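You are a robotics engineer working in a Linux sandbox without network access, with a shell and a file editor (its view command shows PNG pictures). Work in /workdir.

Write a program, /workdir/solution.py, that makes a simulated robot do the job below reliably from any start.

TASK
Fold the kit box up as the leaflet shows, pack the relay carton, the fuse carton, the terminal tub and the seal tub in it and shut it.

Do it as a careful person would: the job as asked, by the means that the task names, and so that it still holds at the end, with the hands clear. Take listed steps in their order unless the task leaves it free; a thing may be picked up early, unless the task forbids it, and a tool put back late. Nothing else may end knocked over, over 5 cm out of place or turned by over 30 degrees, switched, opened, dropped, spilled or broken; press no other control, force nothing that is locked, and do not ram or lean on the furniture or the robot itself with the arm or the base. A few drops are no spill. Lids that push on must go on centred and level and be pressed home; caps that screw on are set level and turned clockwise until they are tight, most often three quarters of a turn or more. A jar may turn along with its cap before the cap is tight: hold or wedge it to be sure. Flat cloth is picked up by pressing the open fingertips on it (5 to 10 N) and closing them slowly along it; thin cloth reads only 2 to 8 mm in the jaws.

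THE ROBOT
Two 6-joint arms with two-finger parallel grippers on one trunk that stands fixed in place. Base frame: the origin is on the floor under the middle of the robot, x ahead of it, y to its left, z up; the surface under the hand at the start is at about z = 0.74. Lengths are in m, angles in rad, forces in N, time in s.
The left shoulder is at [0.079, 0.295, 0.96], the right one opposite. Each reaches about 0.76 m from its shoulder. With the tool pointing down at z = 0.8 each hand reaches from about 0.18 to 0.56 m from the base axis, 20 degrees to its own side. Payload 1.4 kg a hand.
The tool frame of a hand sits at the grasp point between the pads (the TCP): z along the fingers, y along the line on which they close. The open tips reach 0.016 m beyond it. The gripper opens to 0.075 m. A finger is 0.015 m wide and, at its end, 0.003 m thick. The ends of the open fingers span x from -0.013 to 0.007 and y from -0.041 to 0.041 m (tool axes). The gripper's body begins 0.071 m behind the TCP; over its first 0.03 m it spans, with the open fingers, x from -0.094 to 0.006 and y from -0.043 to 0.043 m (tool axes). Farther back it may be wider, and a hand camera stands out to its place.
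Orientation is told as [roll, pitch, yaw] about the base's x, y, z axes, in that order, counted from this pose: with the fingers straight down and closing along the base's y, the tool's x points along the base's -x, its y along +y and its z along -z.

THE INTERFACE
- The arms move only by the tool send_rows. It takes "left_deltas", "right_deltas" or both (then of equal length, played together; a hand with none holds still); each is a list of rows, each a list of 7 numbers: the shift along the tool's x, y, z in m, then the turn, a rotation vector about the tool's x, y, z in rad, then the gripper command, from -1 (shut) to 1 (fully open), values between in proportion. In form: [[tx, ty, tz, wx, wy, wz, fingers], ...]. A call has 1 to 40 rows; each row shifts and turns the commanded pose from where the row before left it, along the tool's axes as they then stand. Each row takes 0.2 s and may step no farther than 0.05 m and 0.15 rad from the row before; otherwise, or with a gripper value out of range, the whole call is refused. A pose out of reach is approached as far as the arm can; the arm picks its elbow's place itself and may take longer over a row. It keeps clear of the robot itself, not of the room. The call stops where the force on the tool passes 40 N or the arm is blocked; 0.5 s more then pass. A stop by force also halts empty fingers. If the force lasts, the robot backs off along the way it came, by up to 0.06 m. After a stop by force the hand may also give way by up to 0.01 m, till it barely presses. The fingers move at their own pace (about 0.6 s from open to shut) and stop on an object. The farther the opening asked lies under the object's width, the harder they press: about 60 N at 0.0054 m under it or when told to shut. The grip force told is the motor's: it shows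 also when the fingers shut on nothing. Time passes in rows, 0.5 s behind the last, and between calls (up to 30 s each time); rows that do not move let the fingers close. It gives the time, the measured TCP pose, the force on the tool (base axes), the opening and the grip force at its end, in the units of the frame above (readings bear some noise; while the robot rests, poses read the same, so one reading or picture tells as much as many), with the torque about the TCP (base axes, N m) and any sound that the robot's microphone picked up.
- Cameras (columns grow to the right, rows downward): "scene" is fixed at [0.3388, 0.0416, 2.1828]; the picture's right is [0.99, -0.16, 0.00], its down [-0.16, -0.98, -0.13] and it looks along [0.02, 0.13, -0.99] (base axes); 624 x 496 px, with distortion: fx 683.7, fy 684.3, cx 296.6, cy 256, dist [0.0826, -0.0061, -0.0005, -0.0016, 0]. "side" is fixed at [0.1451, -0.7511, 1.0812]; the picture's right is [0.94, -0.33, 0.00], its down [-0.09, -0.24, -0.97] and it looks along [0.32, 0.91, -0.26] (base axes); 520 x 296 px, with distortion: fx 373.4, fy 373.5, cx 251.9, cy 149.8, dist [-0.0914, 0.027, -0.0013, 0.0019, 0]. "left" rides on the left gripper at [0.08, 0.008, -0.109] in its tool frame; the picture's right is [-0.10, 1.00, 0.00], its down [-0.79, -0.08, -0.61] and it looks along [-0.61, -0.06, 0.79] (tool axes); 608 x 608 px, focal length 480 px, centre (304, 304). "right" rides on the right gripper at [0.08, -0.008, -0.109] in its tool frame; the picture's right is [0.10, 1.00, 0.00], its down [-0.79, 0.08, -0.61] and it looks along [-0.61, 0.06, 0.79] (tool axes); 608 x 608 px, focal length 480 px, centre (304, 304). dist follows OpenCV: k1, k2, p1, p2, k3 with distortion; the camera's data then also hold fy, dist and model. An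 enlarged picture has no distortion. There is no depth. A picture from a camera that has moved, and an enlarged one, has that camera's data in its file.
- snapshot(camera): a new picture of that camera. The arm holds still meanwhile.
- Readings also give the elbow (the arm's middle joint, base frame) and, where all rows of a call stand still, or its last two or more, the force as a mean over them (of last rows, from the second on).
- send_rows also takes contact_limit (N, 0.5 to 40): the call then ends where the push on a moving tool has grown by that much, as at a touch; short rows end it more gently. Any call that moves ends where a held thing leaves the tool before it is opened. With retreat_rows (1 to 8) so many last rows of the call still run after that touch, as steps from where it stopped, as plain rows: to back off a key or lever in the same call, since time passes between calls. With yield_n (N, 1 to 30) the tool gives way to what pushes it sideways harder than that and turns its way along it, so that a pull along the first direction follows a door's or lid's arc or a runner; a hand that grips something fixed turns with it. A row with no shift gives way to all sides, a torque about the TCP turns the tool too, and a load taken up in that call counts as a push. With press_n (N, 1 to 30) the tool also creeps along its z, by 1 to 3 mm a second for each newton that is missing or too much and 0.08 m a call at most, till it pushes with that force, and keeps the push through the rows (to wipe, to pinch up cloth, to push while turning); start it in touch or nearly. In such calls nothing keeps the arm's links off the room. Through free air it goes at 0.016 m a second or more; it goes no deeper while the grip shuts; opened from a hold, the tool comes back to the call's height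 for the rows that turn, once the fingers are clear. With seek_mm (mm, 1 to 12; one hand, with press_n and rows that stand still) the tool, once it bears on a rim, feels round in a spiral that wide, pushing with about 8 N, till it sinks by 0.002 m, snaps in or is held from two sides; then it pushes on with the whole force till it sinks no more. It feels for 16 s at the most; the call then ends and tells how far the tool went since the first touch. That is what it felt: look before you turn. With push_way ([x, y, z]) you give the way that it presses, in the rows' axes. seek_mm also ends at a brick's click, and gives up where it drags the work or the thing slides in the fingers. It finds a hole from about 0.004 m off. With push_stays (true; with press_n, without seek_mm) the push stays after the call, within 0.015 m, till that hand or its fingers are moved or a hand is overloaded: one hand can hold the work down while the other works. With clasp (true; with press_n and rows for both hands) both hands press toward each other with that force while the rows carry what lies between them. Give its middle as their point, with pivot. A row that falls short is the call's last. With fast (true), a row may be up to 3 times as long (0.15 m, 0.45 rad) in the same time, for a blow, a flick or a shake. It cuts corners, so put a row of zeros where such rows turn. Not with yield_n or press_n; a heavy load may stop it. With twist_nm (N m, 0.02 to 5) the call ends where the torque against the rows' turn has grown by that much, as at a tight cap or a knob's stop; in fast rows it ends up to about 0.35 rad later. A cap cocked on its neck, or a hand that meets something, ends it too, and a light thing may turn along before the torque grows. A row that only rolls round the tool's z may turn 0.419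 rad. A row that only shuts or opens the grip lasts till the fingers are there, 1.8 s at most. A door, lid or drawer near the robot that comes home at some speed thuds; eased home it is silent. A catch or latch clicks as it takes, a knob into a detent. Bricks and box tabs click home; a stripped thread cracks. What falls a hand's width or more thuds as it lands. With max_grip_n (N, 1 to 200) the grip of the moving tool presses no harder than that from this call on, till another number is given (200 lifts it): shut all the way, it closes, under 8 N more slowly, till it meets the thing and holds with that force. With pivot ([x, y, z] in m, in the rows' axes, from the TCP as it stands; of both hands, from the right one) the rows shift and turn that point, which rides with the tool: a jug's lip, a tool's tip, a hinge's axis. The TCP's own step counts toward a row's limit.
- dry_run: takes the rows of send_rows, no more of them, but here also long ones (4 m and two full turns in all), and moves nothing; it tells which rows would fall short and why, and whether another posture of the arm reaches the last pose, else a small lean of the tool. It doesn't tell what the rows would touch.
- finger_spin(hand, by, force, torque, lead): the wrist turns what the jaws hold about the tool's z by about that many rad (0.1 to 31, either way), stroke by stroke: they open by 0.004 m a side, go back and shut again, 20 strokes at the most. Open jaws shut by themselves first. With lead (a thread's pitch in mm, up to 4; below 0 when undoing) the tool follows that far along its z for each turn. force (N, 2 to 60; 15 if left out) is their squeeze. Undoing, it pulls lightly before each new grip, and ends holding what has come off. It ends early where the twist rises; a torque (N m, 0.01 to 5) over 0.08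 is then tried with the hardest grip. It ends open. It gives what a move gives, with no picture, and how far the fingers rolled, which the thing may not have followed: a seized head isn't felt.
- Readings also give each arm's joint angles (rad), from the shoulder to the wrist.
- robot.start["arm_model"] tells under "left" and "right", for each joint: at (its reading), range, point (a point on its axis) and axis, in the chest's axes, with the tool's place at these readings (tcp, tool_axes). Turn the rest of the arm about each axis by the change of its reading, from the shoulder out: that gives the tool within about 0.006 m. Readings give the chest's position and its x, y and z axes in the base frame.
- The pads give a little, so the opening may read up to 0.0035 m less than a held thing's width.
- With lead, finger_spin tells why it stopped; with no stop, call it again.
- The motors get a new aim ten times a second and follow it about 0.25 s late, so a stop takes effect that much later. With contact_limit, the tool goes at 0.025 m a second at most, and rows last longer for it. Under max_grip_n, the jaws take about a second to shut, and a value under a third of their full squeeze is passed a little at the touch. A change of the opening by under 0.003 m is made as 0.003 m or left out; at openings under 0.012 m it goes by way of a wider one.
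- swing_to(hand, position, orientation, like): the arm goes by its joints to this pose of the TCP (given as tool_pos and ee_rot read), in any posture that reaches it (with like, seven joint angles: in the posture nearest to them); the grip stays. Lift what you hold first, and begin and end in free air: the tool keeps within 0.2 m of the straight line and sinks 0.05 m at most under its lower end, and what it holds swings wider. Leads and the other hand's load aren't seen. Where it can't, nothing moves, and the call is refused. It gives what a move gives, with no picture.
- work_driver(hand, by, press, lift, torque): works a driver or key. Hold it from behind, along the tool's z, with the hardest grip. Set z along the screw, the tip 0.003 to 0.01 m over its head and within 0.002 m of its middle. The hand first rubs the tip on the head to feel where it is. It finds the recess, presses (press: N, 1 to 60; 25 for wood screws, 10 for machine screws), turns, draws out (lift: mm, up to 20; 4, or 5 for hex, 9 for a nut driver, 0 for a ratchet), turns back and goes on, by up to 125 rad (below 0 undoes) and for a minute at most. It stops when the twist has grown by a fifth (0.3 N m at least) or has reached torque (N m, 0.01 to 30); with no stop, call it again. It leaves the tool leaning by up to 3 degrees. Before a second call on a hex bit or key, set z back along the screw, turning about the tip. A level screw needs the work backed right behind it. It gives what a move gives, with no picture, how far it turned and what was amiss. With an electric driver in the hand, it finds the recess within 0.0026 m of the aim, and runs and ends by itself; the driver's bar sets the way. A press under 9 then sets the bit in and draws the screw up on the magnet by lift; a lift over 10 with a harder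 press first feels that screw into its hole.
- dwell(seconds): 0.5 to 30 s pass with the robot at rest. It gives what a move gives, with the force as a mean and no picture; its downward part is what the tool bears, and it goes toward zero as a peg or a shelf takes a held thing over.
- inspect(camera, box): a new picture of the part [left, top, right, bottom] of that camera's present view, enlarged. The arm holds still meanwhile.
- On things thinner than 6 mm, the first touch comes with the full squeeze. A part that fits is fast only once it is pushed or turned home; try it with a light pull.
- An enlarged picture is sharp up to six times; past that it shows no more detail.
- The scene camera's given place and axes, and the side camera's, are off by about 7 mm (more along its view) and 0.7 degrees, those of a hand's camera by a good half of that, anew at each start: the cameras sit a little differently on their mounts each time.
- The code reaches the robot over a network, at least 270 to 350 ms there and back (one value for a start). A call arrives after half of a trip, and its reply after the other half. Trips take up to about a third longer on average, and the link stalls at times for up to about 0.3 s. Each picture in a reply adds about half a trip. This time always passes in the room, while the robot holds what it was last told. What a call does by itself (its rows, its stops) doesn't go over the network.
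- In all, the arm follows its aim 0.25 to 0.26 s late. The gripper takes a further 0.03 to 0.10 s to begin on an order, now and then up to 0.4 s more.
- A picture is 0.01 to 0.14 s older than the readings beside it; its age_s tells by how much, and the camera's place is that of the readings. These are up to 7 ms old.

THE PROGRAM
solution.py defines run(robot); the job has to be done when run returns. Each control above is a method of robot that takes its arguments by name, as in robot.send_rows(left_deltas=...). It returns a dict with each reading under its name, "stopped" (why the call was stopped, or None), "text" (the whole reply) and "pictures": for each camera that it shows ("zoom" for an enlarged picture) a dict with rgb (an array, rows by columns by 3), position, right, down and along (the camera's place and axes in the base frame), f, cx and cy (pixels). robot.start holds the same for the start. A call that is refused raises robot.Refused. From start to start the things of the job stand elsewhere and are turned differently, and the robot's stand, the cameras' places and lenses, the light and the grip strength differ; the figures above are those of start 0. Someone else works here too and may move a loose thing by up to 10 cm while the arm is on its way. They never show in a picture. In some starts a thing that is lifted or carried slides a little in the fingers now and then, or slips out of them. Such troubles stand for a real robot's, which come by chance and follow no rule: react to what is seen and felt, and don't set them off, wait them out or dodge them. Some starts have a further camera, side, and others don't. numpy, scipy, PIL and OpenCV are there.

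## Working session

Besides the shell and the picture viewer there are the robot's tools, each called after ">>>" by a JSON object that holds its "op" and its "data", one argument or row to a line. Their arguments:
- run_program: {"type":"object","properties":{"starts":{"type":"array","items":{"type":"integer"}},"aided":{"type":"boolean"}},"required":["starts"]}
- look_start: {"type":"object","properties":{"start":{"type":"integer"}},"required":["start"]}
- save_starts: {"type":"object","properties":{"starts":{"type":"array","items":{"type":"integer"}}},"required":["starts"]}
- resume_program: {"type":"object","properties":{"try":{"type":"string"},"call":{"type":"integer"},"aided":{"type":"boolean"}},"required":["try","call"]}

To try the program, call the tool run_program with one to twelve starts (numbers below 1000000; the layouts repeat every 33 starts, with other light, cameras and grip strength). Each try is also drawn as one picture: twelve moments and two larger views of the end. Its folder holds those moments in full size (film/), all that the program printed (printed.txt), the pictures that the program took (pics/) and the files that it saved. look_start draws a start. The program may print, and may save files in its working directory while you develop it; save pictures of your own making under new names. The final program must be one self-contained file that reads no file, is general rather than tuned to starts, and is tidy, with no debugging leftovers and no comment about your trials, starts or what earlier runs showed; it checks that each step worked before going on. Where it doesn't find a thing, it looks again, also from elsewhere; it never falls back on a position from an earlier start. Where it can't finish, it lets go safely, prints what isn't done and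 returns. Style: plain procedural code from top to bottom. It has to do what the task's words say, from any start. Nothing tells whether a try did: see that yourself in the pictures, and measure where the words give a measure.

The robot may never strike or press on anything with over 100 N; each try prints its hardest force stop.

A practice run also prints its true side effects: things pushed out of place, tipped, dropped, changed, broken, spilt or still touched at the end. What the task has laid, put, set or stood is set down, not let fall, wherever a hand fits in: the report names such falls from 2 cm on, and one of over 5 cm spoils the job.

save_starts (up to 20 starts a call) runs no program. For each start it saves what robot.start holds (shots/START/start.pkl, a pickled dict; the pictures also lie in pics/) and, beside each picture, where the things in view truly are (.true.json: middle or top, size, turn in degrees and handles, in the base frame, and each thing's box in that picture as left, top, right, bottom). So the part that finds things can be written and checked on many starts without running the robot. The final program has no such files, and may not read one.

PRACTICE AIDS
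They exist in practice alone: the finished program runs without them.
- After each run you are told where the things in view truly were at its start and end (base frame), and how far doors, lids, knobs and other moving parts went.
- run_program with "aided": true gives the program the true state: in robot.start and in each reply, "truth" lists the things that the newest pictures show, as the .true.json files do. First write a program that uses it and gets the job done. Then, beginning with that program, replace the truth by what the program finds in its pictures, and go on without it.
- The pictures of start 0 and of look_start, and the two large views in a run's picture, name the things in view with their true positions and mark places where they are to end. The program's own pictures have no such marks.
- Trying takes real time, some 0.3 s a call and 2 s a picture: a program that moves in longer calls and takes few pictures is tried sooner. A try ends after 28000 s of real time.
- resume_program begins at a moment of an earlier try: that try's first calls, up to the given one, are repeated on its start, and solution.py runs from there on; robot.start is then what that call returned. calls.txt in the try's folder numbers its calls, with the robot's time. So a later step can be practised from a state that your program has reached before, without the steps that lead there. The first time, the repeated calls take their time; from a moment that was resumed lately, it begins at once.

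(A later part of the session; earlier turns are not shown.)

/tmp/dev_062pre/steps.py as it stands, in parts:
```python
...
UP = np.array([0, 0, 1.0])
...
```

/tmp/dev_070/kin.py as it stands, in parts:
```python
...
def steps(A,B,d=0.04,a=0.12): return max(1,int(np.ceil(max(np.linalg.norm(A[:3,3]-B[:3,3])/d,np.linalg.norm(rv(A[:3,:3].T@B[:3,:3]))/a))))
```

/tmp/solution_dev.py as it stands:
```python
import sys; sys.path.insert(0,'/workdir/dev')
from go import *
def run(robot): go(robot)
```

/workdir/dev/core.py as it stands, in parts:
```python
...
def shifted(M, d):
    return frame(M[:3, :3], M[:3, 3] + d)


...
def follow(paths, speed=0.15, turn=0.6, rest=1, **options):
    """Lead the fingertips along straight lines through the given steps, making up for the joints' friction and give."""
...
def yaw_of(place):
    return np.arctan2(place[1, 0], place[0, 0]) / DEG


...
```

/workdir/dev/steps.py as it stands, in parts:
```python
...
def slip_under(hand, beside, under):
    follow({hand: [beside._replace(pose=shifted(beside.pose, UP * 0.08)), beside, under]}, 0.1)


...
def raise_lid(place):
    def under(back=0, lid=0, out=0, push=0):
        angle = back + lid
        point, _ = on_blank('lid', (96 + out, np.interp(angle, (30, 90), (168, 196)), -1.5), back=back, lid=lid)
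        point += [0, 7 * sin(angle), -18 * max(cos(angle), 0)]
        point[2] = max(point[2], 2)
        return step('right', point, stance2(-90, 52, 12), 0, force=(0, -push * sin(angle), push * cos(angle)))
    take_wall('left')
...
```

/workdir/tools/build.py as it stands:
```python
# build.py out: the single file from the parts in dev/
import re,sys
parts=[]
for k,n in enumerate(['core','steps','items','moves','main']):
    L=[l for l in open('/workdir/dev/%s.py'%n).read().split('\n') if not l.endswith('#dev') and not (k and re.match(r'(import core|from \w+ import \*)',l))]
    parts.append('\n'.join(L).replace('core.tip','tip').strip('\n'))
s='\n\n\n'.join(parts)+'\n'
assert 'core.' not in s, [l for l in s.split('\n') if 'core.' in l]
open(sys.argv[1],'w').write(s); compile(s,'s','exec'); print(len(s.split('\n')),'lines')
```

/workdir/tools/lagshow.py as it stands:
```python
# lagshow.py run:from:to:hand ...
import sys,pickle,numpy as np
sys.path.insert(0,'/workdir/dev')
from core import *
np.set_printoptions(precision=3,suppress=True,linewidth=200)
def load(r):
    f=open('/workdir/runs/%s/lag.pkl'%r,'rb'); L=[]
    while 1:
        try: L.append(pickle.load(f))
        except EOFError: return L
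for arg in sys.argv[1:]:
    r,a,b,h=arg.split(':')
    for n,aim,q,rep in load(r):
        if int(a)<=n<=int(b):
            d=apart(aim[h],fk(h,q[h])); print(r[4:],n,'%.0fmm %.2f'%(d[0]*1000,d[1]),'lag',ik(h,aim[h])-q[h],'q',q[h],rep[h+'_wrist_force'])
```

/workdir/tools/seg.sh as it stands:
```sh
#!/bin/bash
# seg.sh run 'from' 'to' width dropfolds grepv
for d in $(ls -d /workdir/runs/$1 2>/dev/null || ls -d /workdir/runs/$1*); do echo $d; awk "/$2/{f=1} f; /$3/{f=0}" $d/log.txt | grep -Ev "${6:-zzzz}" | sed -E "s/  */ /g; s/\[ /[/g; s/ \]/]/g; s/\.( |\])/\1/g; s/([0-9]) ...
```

```bash
cd /workdir; ls runs/071_start47/film runs/071_start47/pics | head -40; python - <<'E'
import sys; sys.path.insert(0,'/workdir/tools'); sys.path.insert(0,'/workdir/dev')
import fitpose, numpy as np
from core import *
for k in range(33):
    L=fitpose.LAY[k]; b=L['things']['kit box']
    print(k,'edge %.0f'%(L['edge']*1000),'stand',(L['stand'][:2,3]*1000).round(),'%.0f'%yaw_of(L['stand']),'box',b['centre'][:2],b['yaw'])
E
```

```text
runs/071_start47/film:
00_0s.png
01_6s.png
02_6s.png
03_12s.png
04_21s.png
05_30s.png
06_36s.png
07_41s.png
08_50s.png
09_57s.png
10_63s.png
11_63s.png

runs/071_start47/pics:
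000_left.json
000_left.png
000_right.json
000_right.png
000_scene.json
000_scene.png
000_side.json
000_side.png
004_scene.json
004_scene.png
005_scene.json
005_scene.png
006_zoom.json
006_zoom.png
008_left.json
008_left.png
010_left.json
010_left.png
012_left.json
012_left.png
013_left.json
013_left.png
016_left.json
016_left.png
018_left.json
0 edge 252 stand [677. 126.] 4 box [0.438, 0.017] -58.0
1 edge 212 stand [582.  26.] -14 box [0.365, -0.138] -94.0
2 edge 320 stand [707. 166.] 3 box [0.444, 0.012] -74.0
3 edge 208 stand [657. 144.] -1 box [0.423, -0.036] -80.0
4 edge 260 stand [566.  30.] -11 box [0.365, -0.086] -95.0
5 edge 256 stand [653.  -5.] 1 box [0.506, -0.106] -107.0
6 edge 248 stand [663. 124.] 9 box [0.479, -0.029] 4.0
7 edge 240 stand [562. 193.] -2 box [0.51, 0.034] 63.0
8 edge 288 stand [631.  90.] 11 box [0.429, -0.05] -77.0
9 edge 252 stand [614.  12.] -1 box [0.389, -0.026] 170.0
10 edge 256 stand [701. 104.] -3 box [0.446, -0.079] -85.0
11 edge 184 stand [576.  51.] -8 box [0.421, -0.098] -110.0
12 edge 260 stand [714.  67.] 15 box [0.395, -0.071] -67.0
13 edge 256 stand [725.  43.] 15 box [0.466, -0.166] 33.0
14 edge 200 stand [427.  -3.] -9 box [0.354, -0.181] -135.0
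15 edge 148 stand [555.  45.] 10 box [0.414, -0.096] -93.0
16 edge 276 stand [619.  42.] -10 box [0.447, -0.102] -82.0
17 edge 288 stand [739. -34.] 3 box [0.509, -0.171] -92.0
18 edge 312 stand [753. 104.] -1 box [0.511, -0.034] 72.0
19 edge 260 stand [588. 193.] -11 box [0.405, -0.037] -110.0
20 edge 240 stand [653. 189.] -6 box [0.426, 0.176] -131.0
21 edge 208 stand [576.   2.] -12 box [0.379, -0.038] -118.0
22 edge 172 stand [617. -39.] 18 box [0.318, -0.168] -92.0
23 edge 224 stand [698. 135.] 1 box [0.423, 0.029] -113.0
24 edge 244 stand [629. 196.] -2 box [0.393, 0.037] -81.0
25 edge 296 stand [687. 158.] 3 box [0.471, 0.041] -94.0
26 edge 356 stand [705.  35.] -6 box [0.513, -0.129] 103.0
27 edge 216 stand [653. -50.] 8 box [0.465, -0.22] -90.0
28 edge 196 stand [597.   3.] 5 box [0.297, -0.1] -95.0
29 edge 316 stand [645. 153.] -2 box [0.449, 0.027] -107.0
30 edge 192 stand [540.  43.] 2 box [0.37, -0.126] -115.0
31 edge 316 stand [727.  11.] 10 box [0.449, -0.089] -93.0
32 edge 252 stand [700. -42.] 15 box [0.481, -0.219] -82.0
```

View /workdir/runs/071_start47/film.png

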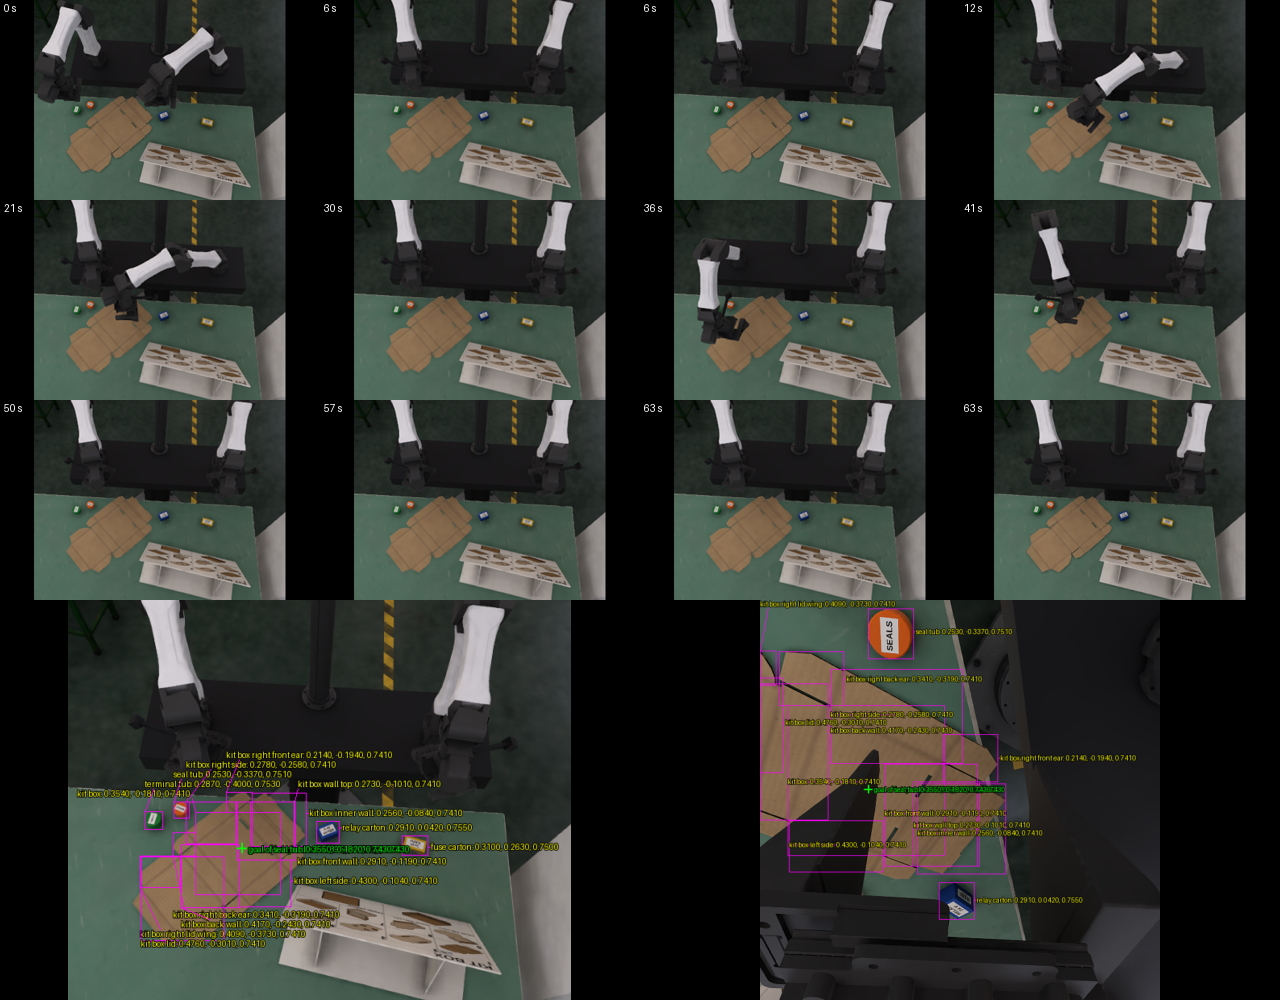

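```bash
cd /workdir; bash tools/seg.sh 071_start60 'BEGIN raising the lid' 'STAGE stand_lid' 150 'rside|lside|rfe|lfe|rbe|lbe|front|top|inner' 'release|stand_by|lift_hand' | head -48; python tools/lagshow.py 071_start60:300:312:right
```

```text
/workdir/runs/071_start60
[342] BEGIN raising the lid | (438 -152 742 y-98 t0) t779 real 984
[343] travel L[-92 -9 50] e[-5 -14 -4] F[0 2 0] w30 | (438 -152 742 y-98 t0)
[344] look left True fit 0.83 n402 r6 c0 [-1 -3 0] box [435 -161] -97 (438 -152 742 y-98 t0) 
[345] take_wall L[-92 -7 18] e[-5 -12 -3] F[-1 -3 2] w30 | (438 -152 742 y-98 t0)
[347] raise_lid L[-97 -9 47] e[-10 -14 -9] F[2 1 -2] w2 | (436 -140 770 y-98 t1)
[348] shift_box L[-90 2 53] e[-3 -2 -3] F[3 3 -2] w2 | (356 -99 776 y-95 t1)
[349] STOPPED stopped in row 13 (right hand): the force on the tool passed its limit at 40 N (the readings are from after the stop); the commanded pos
[349] LOST | (356 -99 776 y-95 t1) t795 real 1007
[357] travel L[-169 1 83] e[0 1 -1] F[2 4 0] w0 | (355 -99 742 y-95 t0)
[360] travel R[170 0 83] e[0 0 -1] F[1 3 0] w0 | (355 -99 742 y-95 t0)
[362] look scene True fit 0.80 n479 r20 c0 box [353 -107] -95 (355 -99 742 y-95 t0) 
[362] BEGIN raising the lid | (355 -99 742 y-95 t0) t813 real 1026
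[363] travel L[-86 4 55] e[0 -0 0] F[0 0 2] w30 | (355 -99 742 y-95 t0)
[364] look left True fit 0.85 n295 r5 c0 [0 -0 0] box [353 -108] -95 (355 -99 742 y-95 t0) 
[365] take_wall L[-86 3 23] e[0 -1 1] F[-1 1 1] w30 | (355 -99 742 y-95 t0)
[367] raise_lid L[-88 2 52] e[-1 -2 -4] F[-3 -2 -2] w2 | (353 -97 769 y-95 t1)
[368] shift_box L[-89 3 53] e[-2 -1 -3] F[3 4 -1] w2 | (346 -99 771 y-95 t1)
[369] STOPPED stopped in row 17 (right hand): the force on the tool passed its limit at 40 N (the readings are from after the stop); the commanded pos
[369] LOST | (345 -96 770 y-94 t2) t827 real 1047
[377] travel L[-168 1 84] e[1 1 -0] F[2 5 -1] w0 | rwing=1 (341 -86 742 y-92 t0)
[380] travel R[170 0 82] e[0 0 -2] F[1 6 -2] w0 | (341 -86 742 y-92 t0)
[382] look scene True fit 0.76 n489 r19 c0 box [338 -94] -92 (341 -86 742 y-92 t0) 
[382] BEGIN raising the lid | (341 -86 742 y-92 t0) t846 real 1068
[383] travel L[-86 4 54] e[0 -0 -0] F[0 0 1] w30 | (341 -86 742 y-92 t0)
[384] look left True fit 0.85 n296 r5 c0 [0 -0 0] box [338 -94] -92 (341 -86 742 y-92 t0) 
[385] take_wall L[-86 3 21] e[0 -2 -0] F[0 0 1] w30 | (341 -86 742 y-92 t0)
[387] raise_lid L[-87 2 53] e[-0 -2 -3] F[-1 1 -3] w2 | (339 -84 773 y-92 t1)
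[388] shift_box L[-89 2 54] e[-2 -2 -2] F[-4 -4 0] w2 | (347 -99 774 y-95 t1)
[389] slip_under R[99 170 4] e[3 2 2] F[4 4 -1] w0 | rwing=1 (347 -99 774 y-95 t1)
[390] raise_lid L[-88 3 27] e[-1 -1 1] F[-1 0 2] w2 | back=5 lid=2 rwing=2 (348 -101 751 y-95 t2)
[392] raise_lid L[-87 4 68] e[-0 -0 -1] F[1 0 -1] w30 | back=1 lid=1 rwing=2 (348 -100 749 y-94 t5)
[393] hold_floor L[-32 -13 17] e[-0 -1 -0] F[0 1 2] w0 | back=1 lid=1 rwing=2 (348 -100 749 y-94 t5)
[394] hold_floor L[-36 -20 -3] e[-4 -8 -6] F[-1 -1 22] w0 | back=9 rwing=4 (349 -100 741 y-94 t0)
[395] raise_lid R[100 58 123] e[4 -4 -7] F[1 3 -2] w0 | back=91 lid=12 rwing=4 (349 -100 741 y-94 t0)
[396] raise_lid R[98 13 110] e[2 -1 -0] F[0 5 2] w0 | back=91 lid=43 rwing=7 (349 -100 741 y-94 t0)
[397] wait | back=91 lid=43 rwing=7 (349 -100 741 y-94 t0) t891 real 1129
[398] raise_lid R[141 145 74] e[0 -0 -0] F[-3 -4 2] w0 | back=48 rwing=2 (349 -100 741 y-94 t0)
[400] travel L[-170 -0 82] e[-0 -0 -2] F[1 -3 0] w0 | back=48 lid=22 rwing=2 flap=-1 (349 -100 741 y-94 t0)
[402] travel R[170 1 85] e[0 1 0] F[1 2 -1] w0 | rwing=2 (349 -100 741 y-94 t0)
[403] look scene True fit 0.78 n455 r20 c0 box [347 -108] -94 (349 -100 741 y-94 t0) back=50/? lid=21/?
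[403] BEGIN moving the box | rwing=2 (349 -100 741 y-94 t0) t906 real 1144
[404] travel R[87 4 54] e[-0 -0 -0] F[-1 1 2] w30 | back=48 rwing=2 (349 -100 741 y-94 t0)
[405] look right True fit 0.90 n209 r5 c0 [-0 1 0] box [347 -107] -94 (349 -100 741 y-94 t0) back=50/48 lid=21/?
[406] take_wall R[87 2 21] e[0 -2 -0] F[0 1 2] w30 | back=48 rwing=2 (349 -100 741 y-94 t0)
[408] move_by_wall R[88 1 28] e[1 -4 -1] F[-1 0 -3] w2 | back=48 rwing=2 (347 -101 748 y-94 t0)
[409] shift_box R[89 3 29] e[2 -1 -1] F[0 2 0] w2 | back=48 (389 6 749 y-92 t1)
[410] move_by_wall R[88 3 22] e[1 -1 -0] F[1 -3 0] w2 | back=48 (388 6 743 y-92 t1)
start60 300 75mm 0.18 lag [-0.004  0.112  0.054 -0.072  0.165 -0.051] q [ 0.081  0.857  0.026 -0.913 -0.606 -0.609] [0.8, 0.5, 23.7]
start60 301 75mm 0.18 lag [-0.004  0.112  0.054 -0.072  0.165 -0.051] q [ 0.081  0.857  0.026 -0.913 -0.606 -0.609] [0.4, -0.1, 23.9]
start60 302 81mm 0.21 lag [-0.003  0.119  0.057 -0.092  0.198 -0.062] q [ 0.08   0.851  0.023 -0.893 -0.639 -0.597] [0.4, -0.3, 1.2]
start60 303 73mm 0.18 lag [ 0.001  0.112  0.052 -0.077  0.167 -0.049] q [ 0.076  0.858  0.028 -0.908 -0.608 -0.611] [1.0, 0.6, 24.7]
start60 304 80mm 0.21 lag [ 0.     0.118  0.054 -0.101  0.203 -0.065] q [ 0.077  0.851  0.026 -0.884 -0.644 -0.595] [-0.3, 0.3, 0.4]
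start60 305 72mm 0.18 lag [ 0.002  0.111  0.051 -0.081  0.169 -0.048] q [ 0.075  0.858  0.029 -0.903 -0.61  -0.612] [-3.3, 0.7, 24.8]
start60 306 81mm 0.22 lag [ 0.001  0.117  0.056 -0.11   0.212 -0.064] q [ 0.076  0.852  0.024 -0.874 -0.653 -0.596] [0.2, 0.3, 0.9]
start60 307 72mm 0.18 lag [ 0.001  0.11   0.052 -0.087  0.166 -0.052] q [ 0.076  0.86   0.028 -0.897 -0.607 -0.608] [-0.9, 1.6, 26.0]
start60 308 72mm 0.18 lag [ 0.001  0.11   0.052 -0.088  0.166 -0.052] q [ 0.076  0.86   0.028 -0.897 -0.607 -0.608] [-1.4, 1.5, 26.9]
start60 309 72mm 0.18 lag [ 0.001  0.11   0.051 -0.085  0.167 -0.051] q [ 0.076  0.859  0.029 -0.899 -0.608 -0.608] [-1.5, 1.1, 27.1]
start60 310 72mm 0.18 lag [ 0.002  0.111  0.051 -0.086  0.167 -0.051] q [ 0.075  0.859  0.029 -0.899 -0.608 -0.609] [-1.0, 1.7, 25.6]
start60 311 72mm 0.18 lag [ 0.002  0.11   0.052 -0.088  0.168 -0.05 ] q [ 0.075  0.86   0.028 -0.897 -0.61  -0.61 ] [-0.1, 1.2, 26.2]
start60 312 72mm 0.18 lag [ 0.002  0.109  0.053 -0.088  0.168 -0.049] q [ 0.075  0.86   0.027 -0.896 -0.61  -0.61 ] [0.1, 1.0, 26.9]
```

```bash
cd /workdir; grep ITEM runs/071_start60/log.txt | awk -F'true' '{print substr($1,1,26),$2}' | awk '!s[$3$4$5$6$7]++' | head -20; python tools/lagshow.py 071_start60:348:350:right 071_start60:368:370:right 071_start60:388:389:right; grep -n "\[349\]\|\[369\]" runs/071_start60/log.txt | cut -c1-400; grep CHECKPOINT runs/071_start60/log.txt; sed -n '349,350p' runs/071_start60/calls.txt | cut -c1-300
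```

```text
[30] ITEM relay carton [45  ([0.461, 0.196, 0.755], -62.0, 0)
[31] ITEM fuse carton [346  ([0.349, 0.018, 0.75], -109.0, 0)
[32] ITEM terminal tub [ 4  ([0.41, -0.432, 0.753], 106.0, 0)
[38] ITEM seal tub [ 268.5  ([0.274, -0.354, 0.751], -154.0, 0)
[41] ITEM seal tub [ 270.6  ([0.274, -0.354, 0.751], -154.0, 0)
[56] ITEM seal tub [ 333.8  ([0.339, -0.506, 0.751], -102.0, 0)
[71] ITEM terminal tub [ 4  ([0.43, -0.504, 0.753], -168.0, 0)
[72] ITEM seal tub [ 333.9  ([0.339, -0.506, 0.751], -102.0, 0)
[75] ITEM fuse carton [345  ([0.349, 0.018, 0.75], -109.0, 0)
[86] ITEM fuse carton [408  ([0.41, 0.264, 0.75], -6.0, 0)
[101] ITEM relay carton [4  ([0.413, 0.354, 0.755], 8.0, 0)
[102] ITEM fuse carton [40  ([0.41, 0.264, 0.75], -6.0, 0)
[103] ITEM terminal tub [   ([0.43, -0.504, 0.753], -168.0, 0)
[104] ITEM seal tub [ 333.  ([0.339, -0.506, 0.751], -102.0, 0)
[124] ITEM seal tub [ 334.  ([0.339, -0.506, 0.751], -102.0, 0)
[495] ITEM seal tub [ 335.  ([0.339, -0.506, 0.751], -102.0, 0)
[509] ITEM relay carton [4  ([0.408, 0.042, 0.758], -92.0, 0)
[514] ITEM fuse carton [41  ([0.41, 0.264, 0.75], -6.0, 0)
[526] ITEM relay carton [4  ([0.409, 0.042, 0.758], -92.0, 0)
[527] ITEM fuse carton [36  ([0.364, 0.043, 0.753], -92.0, 0)
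start60 348 1mm 0.01 lag [-0.003  0.008 -0.007  0.008 -0.006  0.005] q [-0.198  0.593  0.078 -0.664 -0.277 -0.101] [-2.8, 1.0, 1.4]
start60 349 35mm 0.03 lag [ 0.086 -0.036  0.074 -0.133  0.048  0.12 ] q [-0.221  1.027 -0.087 -1.102 -0.979 -0.095] [-2.0, 1.2, 0.7]
start60 350 1mm 0.01 lag [-0.     0.001 -0.     0.    -0.007 -0.001] q [-0.221  1.026 -0.087 -1.102 -0.972 -0.094] [1.5, 0.4, -0.1]
start60 368 4mm 0.00 lag [-0.001 -0.011  0.002  0.01  -0.005 -0.   ] q [-0.072  0.306  0.509 -0.825 -0.278 -0.028] [2.6, -0.1, -1.3]
start60 369 6mm 0.03 lag [ 0.019 -0.011  0.016 -0.016  0.031  0.009] q [-0.156  1.002 -0.029 -1.218 -0.962  0.014] [2.0, -2.1, -0.9]
start60 370 1mm 0.00 lag [ 0.001  0.001 -0.002  0.002 -0.004 -0.001] q [-0.157  1.001 -0.027 -1.221 -0.958  0.015] [1.1, -1.0, -0.1]
start60 388 3mm 0.01 lag [-0.001 -0.01   0.001  0.008 -0.009 -0.004] q [-0.074  0.304  0.511 -0.824 -0.274 -0.026] [2.1, -0.5, -0.3]
start60 389 5mm 0.01 lag [ 0.012 -0.005  0.002  0.004  0.005  0.003] q [-0.15   0.996 -0.017 -1.235 -0.936  0.019] [3.5, -3.9, -1.2]
341:[349] STOPPED stopped in row 13 (right hand): the force on the tool passed its limit at 40 N (the readings are from after the stop); the commanded pose is now the measured one
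342:[349] LOST  | lside=90 lfe=90 rbe=87 lbe=89 front=89 top=80 inner=98 (356 -99 776 y-95 t1) t795 real 1007
358:[369] STOPPED stopped in row 17 (right hand): the force on the tool passed its limit at 40 N (the readings are from after the stop); the commanded pose is now the measured one
359:[369] LOST  | lside=90 lfe=90 rbe=87 lbe=89 front=89 top=80 inner=98 (345 -96 770 y-94 t2) t827 real 1047
[29] CHECKPOINT look_round call 29 clock 51.1 real 55
[143] CHECKPOINT make_ready call 143 clock 262.5 real 270
[255] CHECKPOINT fold_sides call 255 clock 599.1 real 719
[342] CHECKPOINT close_front call 342 clock 779.4 real 984
[417] CHECKPOINT stand_lid call 417 clock 928.3 real 1174
[488] CHECKPOINT fold_lid call 488 clock 1118.1 real 1568
[566] CHECKPOINT pack_all call 566 clock 1264.1 real 1746
[606] CHECKPOINT close_box call 606 clock 1362.7 real 1880
349 794.6 s send_rows
350 795.8 s send_rows
```

```bash
cd /workdir; for d in runs/071_* runs/070_*; do grep -q "STAGE close_box" $d/log.txt && { echo "${d##*_}: $(grep ' tuck_flap L' $d/log.txt | tail -5 | head -4 | sed -E 's/.*tuck_flap L(\[[^]]*\]) e(\[[^]]*\]) F(\[[^]]*\]).*\|/\2\3/; s/ (rside|lside|rfe|lfe|rbe|lbe|front|top|inner|rwing|lwing)=[-0-9]+//g; s/ \([0-9].*//; s/\.[0-9]?//g; s/ +/ /g' | tr '\n' '|') $(grep 'look ' $d/log.txt | tail -1 | grep -oE '(back|lid|flap)=[^ ]*' | tr '\n' ' ')"; }; done | cut -c1-260
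```

```text
start35: [ 0 -1 -1][3 2 1] lid=65 flap=70|[-2 4 2][ 0 -3 3] back=86 lid=84 flap=110|[-1 2 2][-2 -3 7] back=87 lid=92 flap=87|[-0 -0 -2][ 1 0 -2] back=87 lid=92 flap=87| back=89/? lid=91/92 flap=86/? 
start41: [-2 -0 -1][3 3 0] lid=64 flap=69|[-2 4 3][-1 -3 3] back=87 lid=82 flap=112|[-2 2 1][-1 -2 7] back=88 lid=91 flap=88|[ 0 -0 -0][ 0 -1 -1] back=88 lid=92 flap=88| back=88/? lid=92/92 flap=86/? 
start43: [-1 -1 -1][1 3 0] lid=64 flap=72|[0 8 7][ 1 -1 2] back=87 lid=78 flap=122|[-1 3 0][-2 -3 8] back=89 lid=91 flap=89|[-1 -1 -2][-1 -1 -2] back=87 lid=92 flap=88| back=88/? lid=92/92 flap=86/? 
start45: [ 0 -2 -1][3 4 1] lid=64 flap=69|[-1 2 0][ 0 -2 3] back=87 lid=84 flap=111|[-0 3 -1][-1 -1 7] back=87 lid=94 flap=85|[-0 -0 -3][ 0 0 -2] back=87 lid=95 flap=85| back=89/? lid=92/95 flap=86/? 
start50: [-1 -1 -3 ][2 3 0] lid=64 flap=70|[-0 10 8][ 0 -3 4] back=86 lid=77 flap=125|[-0 3 0][1 1 8] back=90 lid=90 flap=90|[-0 -2 -1][ 1 1 -3] back=87 lid=90 flap=88| back=88/? lid=93/90 flap=86/? 
start51: [-1 -1 -2][2 3 1] lid=64 flap=68|[-4 1 -1][ 0 -1 3] back=87 lid=85 flap=109|[-0 1 1][-1 -2 8] back=87 lid=92 flap=87|[ 0 -1 -3][ 0 0 -1] back=87 lid=92 flap=87| back=89/? lid=91/92 flap=86/? 
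start60: [-1 -0 -3][3 5 1] lid=66 flap=73|[-2 1 -0][ 0 -3 2] back=87 lid=86 flap=109|[-1 2 0][0 0 9] back=88 lid=93 flap=87|[-0 -0 -3][ 0 -1 -2] back=87 lid=93 flap=87| back=88/? lid=91/93 flap=86/? 
start63: [-1 -1 -1][2 3 1] lid=64 flap=68|[-2 5 2][-1 -3 4] back=87 lid=81 flap=113|[-2 3 1][-2 -2 9] back=87 lid=92 flap=88|[-0 -0 -2][ 0 0 -2] back=87 lid=92 flap=87| back=88/? lid=92/92 flap=86/? 
start7: [-1 -2 -3][2 3 0] lid=66 flap=70|[-4 2 -0][-1 -2 4] back=86 lid=86 flap=108|[-2 0 2][ 0 -1 8] back=87 lid=92 flap=87|[-1 0 -2][ 1 1 -2] back=87 lid=92 flap=87| back=87/? lid=92/92 flap=86/? 
start11: [-3 -0 -0][1 4 0] lid=64 flap=71|[-4 3 0][ 0 -2 3] back=87 lid=83 flap=110|[-2 0 1][-1 -2 8] back=88 lid=92 flap=88|[-1 -1 -1][ 2 -1 -2] back=88 lid=92 flap=88| back=88/? lid=92/92 flap=86/? 
start13: [-0 -0 -1][1 3 1] lid=64 flap=73|[-2 2 1][-3 -4 3] back=87 lid=84 flap=112|[-2 1 1][-1 -3 8] back=87 lid=92 flap=87|[-2 0 -2][ 0 0 -1] back=87 lid=92 flap=87| back=89/? lid=91/92 flap=86/? 
start15: [-0 -1 -3][0 0 1] lid=65 flap=71|[-2 2 -0][ 0 -3 3] back=87 lid=85 flap=109|[-1 2 0][-2 -3 8] back=87 lid=93 flap=87|[-0 0 -4 ][ 1 -1 -2] back=87 lid=93 flap=86| back=88/? lid=92/93 flap=86/? 
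start16: [ 0 -1 -0][0 2 1] lid=63 flap=72|[0 3 3][-1 -2 3] back=86 lid=83 flap=110|[-1 0 2][-1 -1 8] back=88 lid=92 flap=88|[-0 -0 -1][ 0 -1 -2] back=88 lid=92 flap=88| back=89/? lid=91/92 flap=86/? 
start3: [-0 -2 -0][2 4 1] lid=64 flap=69|[-1 2 2 ][-1 -3 3] back=87 lid=83 flap=109|[-1 -0 1][-1 -1 8] back=87 lid=92 flap=88|[-0 -1 -1][ 0 -1 -2] back=87 lid=92 flap=87| back=89/? lid=90/92 flap=86/? 
start4: [ 0 -1 -1][2 3 1] lid=64 flap=70|[-0 9 8][-1 -1 2] back=87 lid=77 flap=123|[-0 -0 1][-2 -3 9] back=90 lid=90 flap=90|[ 0 -1 -1][ 1 0 -2] back=87 lid=90 flap=88| back=86/? lid=91/90 flap=86/? 
start5: [-1 -0 -1][1 3 0] lid=64 flap=71|[-2 4 1][ 0 -2 4] back=87 lid=83 flap=112|[-3 3 1][-2 -3 7] back=87 lid=92 flap=87|[-1 0 -1][ 0 -1 -2] back=87 lid=92 flap=87| back=88/? lid=92/92 flap=86/? 
start9: [-2 -1 -0][2 4 2] lid=63 flap=72|[-3 3 2][-1 -3 2] back=86 lid=84 flap=110|[-3 0 1][0 0 8] back=87 lid=92 flap=87|[-1 -0 -1][ 0 0 -2] back=87 lid=92 flap=87| back=89/? lid=91/92 flap=86/? 
```

```bash
cd /workdir; python - <<'E'
p='dev/steps.py'; s=open(p).read()
s=s.replace('''    follow({hand: [beside._replace(pose=shifted(beside.pose, UP * 0.08)), beside, under]}, 0.1)
''','''    follow({hand: [beside._replace(pose=shifted(beside.pose, UP * height)) for height in (0.08, 0.014)]}, 0.12)
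    follow({hand: [beside, under]}, 0.04)
''')
s=s.replace("        point[2] = max(point[2], 2)\n","        point[2] = max(point[2], 4)\n")
open(p,'w').write(s)
E
cp /tmp/solution_dev.py solution.py; python tools/build.py /tmp/built.py; python -m pyflakes /tmp/built.py 2>&1 | head; rm -rf /tmp/dev_075; cp -r dev /tmp/dev_075
```

```text
2094 lines
python3.13: No module named pyflakes
```

>>> {"op": "run_program", "data": {
  "starts": [52,53,54,56,57,58,61,62,64,65,55,93],
  "aided": true
}}

```text
start 52: the program ran to its end; ended at 1209 s after 515 calls; force stops 0; side effects: none; picture: runs/076_start52/film.png
truly, at the start (base frame, m): kit box middle [0.405, -0.037, 0.741], turned -110.0 degrees; relay carton middle [0.34, 0.198, 0.755], turned 150.0 degrees; kit box inside top [0.407, -0.038, 0.743], turned -110.0 degrees; fuse carton middle [0.485, 0.197, 0.75], turned 159.0 degrees; terminal tub middle [0.308, -0.235, 0.753], turned -166.0 degrees; seal tub middle [0.402, -0.244, 0.751], turned 77.0 degrees; kit box right side middle [0.368, -0.139, 0.741], turned to 0.0 degrees (shut 90.0, open 0.0); kit box left front ear middle [0.358, 0.095, 0.741], turned to -0.0 degrees (shut 90.0, open 0.0); kit box right front ear middle [0.283, -0.107, 0.741], turned to -0.0 degrees (shut 90.0, open 0.0); kit box right back ear middle [0.45, -0.169, 0.741], turned to 0.0 degrees (shut 90.0, open 0.0); kit box inner wall middle [0.276, 0.01, 0.741], turned to -0.0 degrees (shut 90.0, open 0.0); kit box wall top middle [0.299, 0.002, 0.741], turned to -0.0 degrees (shut 90.0, open 0.0); kit box front wall middle [0.323, -0.007, 0.741], turned to -0.0 degrees (shut 90.0, open 0.0); kit box left side middle [0.443, 0.064, 0.741], turned to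 0.0 degrees (shut 90.0, open 0.0); kit box back wall middle [0.488, -0.068, 0.741], turned to -0.0 degrees (shut 90.0, open 0.0); kit box right lid wing middle [0.534, -0.19, 0.741], turned to 0.0 degrees (shut 90.0, open 0.0)
truly, at the end (base frame, m): kit box middle [0.371, 0.015, 0.741], turned -92.0 degrees; relay carton middle [0.394, 0.051, 0.758], turned 89.0 degrees; kit box inside top [0.372, 0.015, 0.743], turned -92.0 degrees; fuse carton middle [0.348, 0.051, 0.753], turned 88.0 degrees; terminal tub middle [0.387, -0.031, 0.756], turned 71.0 degrees; seal tub middle [0.346, -0.008, 0.754], turned -8.0 degrees; kit box left front ear middle [0.309, 0.076, 0.763], turned to 89.5 degrees (shut 90.0, open 0.0); kit box left side middle [0.373, 0.102, 0.763], turned to 88.9 degrees (shut 90.0, open 0.0); kit box left lid wing middle [0.377, 0.095, 0.771], turned to 96.1 degrees (shut 90.0, open 0.0); kit box right front ear middle [0.306, -0.043, 0.763], turned to 89.5 degrees (shut 90.0, open 0.0); kit box right side middle [0.368, -0.072, 0.763], turned to 88.9 degrees (shut 90.0, open 0.0); kit box right lid wing middle [0.373, -0.067, 0.771], turned to 92.6 degrees (shut 90.0, open 0.0); kit box wall top middle [0.307, 0.017, 0.785], turned to 79.5 degrees (shut 90.0, open 0.0); kit box front wall middle [0.304, 0.017, 0.763], turned to 89.4 degrees (shut 90.0, open 0.0); kit box lid flap middle [0.316, 0.016, 0.771], turned to 87.9 degrees (shut 90.0, open 0.0); kit box inner wall middle [0.311, 0.016, 0.765], turned to 99.4 degrees (shut 90.0, open 0.0)
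truly, parts that move: kit box right side turns from 90 (shut) to 0 (open) degrees: 0 at the start, 0 to 144.4 on the way, 88.9 at the end; kit box left front ear turns from 90 (shut) to 0 (open) degrees: -0 at the start, -22.6 to 137.9 on the way, 89.5 at the end; kit box right front ear turns from 90 (shut) to 0 (open) degrees: -0 at the start, -23.5 to 145.5 on the way, 89.5 at the end; kit box right back ear turns from 90 (shut) to 0 (open) degrees: 0 at the start, -23.5 to 149.9 on the way, 89.3 at the end; kit box inner wall turns from 90 (shut) to 0 (open) degrees: -0 at the start, -0 to 110.8 on the way, 99.4 at the end; kit box wall top turns from 90 (shut) to 0 (open) degrees: -0 at the start, -0 to 98.4 on the way, 79.5 at the end; kit box front wall turns from 90 (shut) to 0 (open) degrees: -0 at the start, -0 to 91.8 on the way, 89.4 at the end; kit box left side turns from 90 (shut) to 0 (open) degrees: 0 at the start, 0 to 144 on the way, 88.9 at the end
done  | rside=89 lside=89 rfe=90 lfe=90 front=89 top=80 inner=99 rwing=93 lwing=96 flap=88 (371 15 741 y-92 t0)

start 53: the program ran to its end; ended at 1834 s after 826 calls; force stops 1, the hardest at 40 N; side effects: none; picture: runs/076_start53/film.png
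truly, at the start (base frame, m): kit box middle [0.426, 0.176, 0.741], turned -131.0 degrees; relay carton middle [0.456, 0.409, 0.755], turned 14.0 degrees; kit box inside top [0.427, 0.175, 0.743], turned -131.0 degrees; fuse carton middle [0.321, 0.402, 0.75], turned -65.0 degrees; terminal tub middle [0.479, -0.131, 0.753], turned 123.0 degrees; seal tub middle [0.584, -0.093, 0.751], turned -56.0 degrees; kit box inner wall middle [0.321, 0.266, 0.741], turned to 0.0 degrees (shut 90.0, open 0.0); kit box left front ear middle [0.428, 0.317, 0.741], turned to -0.0 degrees (shut 90.0, open 0.0); kit box wall top middle [0.34, 0.25, 0.741], turned to -0.0 degrees (shut 90.0, open 0.0); kit box front wall middle [0.359, 0.234, 0.741], turned to -0.0 degrees (shut 90.0, open 0.0); kit box left side middle [0.496, 0.258, 0.741], turned to 0.0 degrees (shut 90.0, open 0.0); kit box right front ear middle [0.287, 0.153, 0.741], turned to -0.0 degrees (shut 90.0, open 0.0); kit box right side middle [0.355, 0.094, 0.741], turned to 0.0 degrees (shut 90.0, open 0.0); kit box left back ear middle [0.562, 0.2, 0.741], turned to 0.0 degrees (shut 90.0, open 0.0); kit box back wall middle [0.492, 0.118, 0.741], turned to -0.0 degrees (shut 90.0, open 0.0); kit box right back ear middle [0.421, 0.037, 0.741], turned to 0.0 degrees (shut 90.0, open 0.0)
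truly, at the end (base frame, m): kit box middle [0.377, -0.003, 0.741], turned -94.0 degrees; relay carton middle [0.401, 0.032, 0.758], turned -94.0 degrees; kit box inside top [0.378, -0.003, 0.743], turned -94.0 degrees; fuse carton middle [0.355, 0.036, 0.753], turned -95.0 degrees; terminal tub middle [0.394, -0.051, 0.756], turned 103.0 degrees; seal tub middle [0.349, -0.023, 0.754], turned 86.0 degrees; kit box left front ear middle [0.318, 0.061, 0.763], turned to 89.5 degrees (shut 90.0, open 0.0); kit box right front ear middle [0.309, -0.058, 0.763], turned to 89.5 degrees (shut 90.0, open 0.0); kit box right side middle [0.37, -0.09, 0.763], turned to 89.0 degrees (shut 90.0, open 0.0); kit box left side middle [0.383, 0.083, 0.763], turned to 89.0 degrees (shut 90.0, open 0.0); kit box right lid wing middle [0.375, -0.083, 0.769], turned to 97.8 degrees (shut 90.0, open 0.0); kit box left lid wing middle [0.386, 0.077, 0.769], turned to 94.3 degrees (shut 90.0, open 0.0); kit box wall top middle [0.313, 0.001, 0.785], turned to 79.0 degrees (shut 90.0, open 0.0); kit box front wall middle [0.31, 0.001, 0.763], turned to 89.4 degrees (shut 90.0, open 0.0); kit box lid flap middle [0.321, 0.001, 0.769], turned to 87.7 degrees (shut 90.0, open 0.0); kit box inner wall middle [0.317, 0.001, 0.765], turned to 99.9 degrees (shut 90.0, open 0.0)
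truly, parts that move: kit box inner wall turns from 90 (shut) to 0 (open) degrees: 0 at the start, 0 to 111 on the way, 99.9 at the end; kit box left front ear turns from 90 (shut) to 0 (open) degrees: -0 at the start, -22.8 to 145.5 on the way, 89.5 at the end; kit box wall top turns from 90 (shut) to 0 (open) degrees: -0 at the start, -0 to 98.1 on the way, 79 at the end; kit box front wall turns from 90 (shut) to 0 (open) degrees: -0 at the start, -0 to 91.4 on the way, 89.4 at the end; kit box left side turns from 90 (shut) to 0 (open) degrees: 0 at the start, -0.1 to 144.1 on the way, 89 at the end; kit box right front ear turns from 90 (shut) to 0 (open) degrees: -0 at the start, -23.4 to 142.7 on the way, 89.5 at the end; kit box right side turns from 90 (shut) to 0 (open) degrees: 0 at the start, -0.2 to 144.3 on the way, 89 at the end; kit box left back ear turns from 90 (shut) to 0 (open) degrees: 0 at the start, -22.8 to 151.5 on the way, 89.3 at the end
done  | rside=89 lside=89 rfe=90 lfe=90 front=89 top=79 inner=100 rwing=98 lwing=94 flap=88 (377 -3 741 y-94 t0)

start 54: the program ran to its end; ended at 1343 s after 583 calls; force stops 0; side effects: none; picture: runs/076_start54/film.png
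truly, at the start (base frame, m): kit box middle [0.379, -0.038, 0.741], turned -118.0 degrees; relay carton middle [0.502, 0.129, 0.755], turned 65.0 degrees; kit box inside top [0.381, -0.039, 0.743], turned -118.0 degrees; fuse carton middle [0.385, 0.182, 0.75], turned 23.0 degrees; terminal tub middle [0.269, -0.25, 0.753], turned -143.0 degrees; seal tub middle [0.399, -0.343, 0.751], turned -73.0 degrees; kit box right side middle [0.329, -0.134, 0.741], turned to 0.0 degrees (shut 90.0, open 0.0); kit box right back ear middle [0.407, -0.174, 0.741], turned to 0.0 degrees (shut 90.0, open 0.0); kit box right front ear middle [0.249, -0.092, 0.741], turned to -0.0 degrees (shut 90.0, open 0.0); kit box right lid wing middle [0.488, -0.205, 0.741], turned to 0.0 degrees (shut 90.0, open 0.0); kit box back wall middle [0.458, -0.079, 0.741], turned to -0.0 degrees (shut 90.0, open 0.0); kit box lid middle [0.531, -0.117, 0.741], turned to -0.0 degrees (shut 90.0, open 0.0); kit box front wall middle [0.301, 0.003, 0.741], turned to -0.0 degrees (shut 90.0, open 0.0); kit box wall top middle [0.279, 0.015, 0.741], turned to -0.0 degrees (shut 90.0, open 0.0); kit box inner wall middle [0.257, 0.026, 0.741], turned to 0.0 degrees (shut 90.0, open 0.0); kit box lid flap middle [0.601, -0.154, 0.741], turned to 0.0 degrees (shut 90.0, open 0.0)
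truly, at the end (base frame, m): kit box middle [0.379, 0.003, 0.741], turned -95.0 degrees; relay carton middle [0.407, 0.037, 0.758], turned 90.0 degrees; kit box inside top [0.381, 0.003, 0.743], turned -95.0 degrees; terminal tub middle [0.396, -0.041, 0.756], turned 140.0 degrees; seal tub middle [0.355, -0.014, 0.754], turned 174.0 degrees; kit box left front ear middle [0.322, 0.069, 0.763], turned to 89.5 degrees (shut 90.0, open 0.0); kit box right front ear middle [0.311, -0.05, 0.763], turned to 89.5 degrees (shut 90.0, open 0.0); kit box right side middle [0.371, -0.083, 0.763], turned to 89.1 degrees (shut 90.0, open 0.0); kit box right lid wing middle [0.376, -0.077, 0.768], turned to 97.6 degrees (shut 90.0, open 0.0); kit box left side middle [0.388, 0.09, 0.763], turned to 89.1 degrees (shut 90.0, open 0.0); kit box left lid wing middle [0.391, 0.083, 0.768], turned to 96.3 degrees (shut 90.0, open 0.0); kit box wall top middle [0.316, 0.009, 0.785], turned to 78.4 degrees (shut 90.0, open 0.0); kit box front wall middle [0.313, 0.01, 0.763], turned to 89.5 degrees (shut 90.0, open 0.0); kit box inner wall middle [0.32, 0.009, 0.765], turned to 100.4 degrees (shut 90.0, open 0.0); kit box lid flap middle [0.324, 0.009, 0.767], turned to 86.4 degrees (shut 90.0, open 0.0); kit box right back ear middle [0.437, -0.065, 0.763], turned to 89.3 degrees (shut 90.0, open 0.0)
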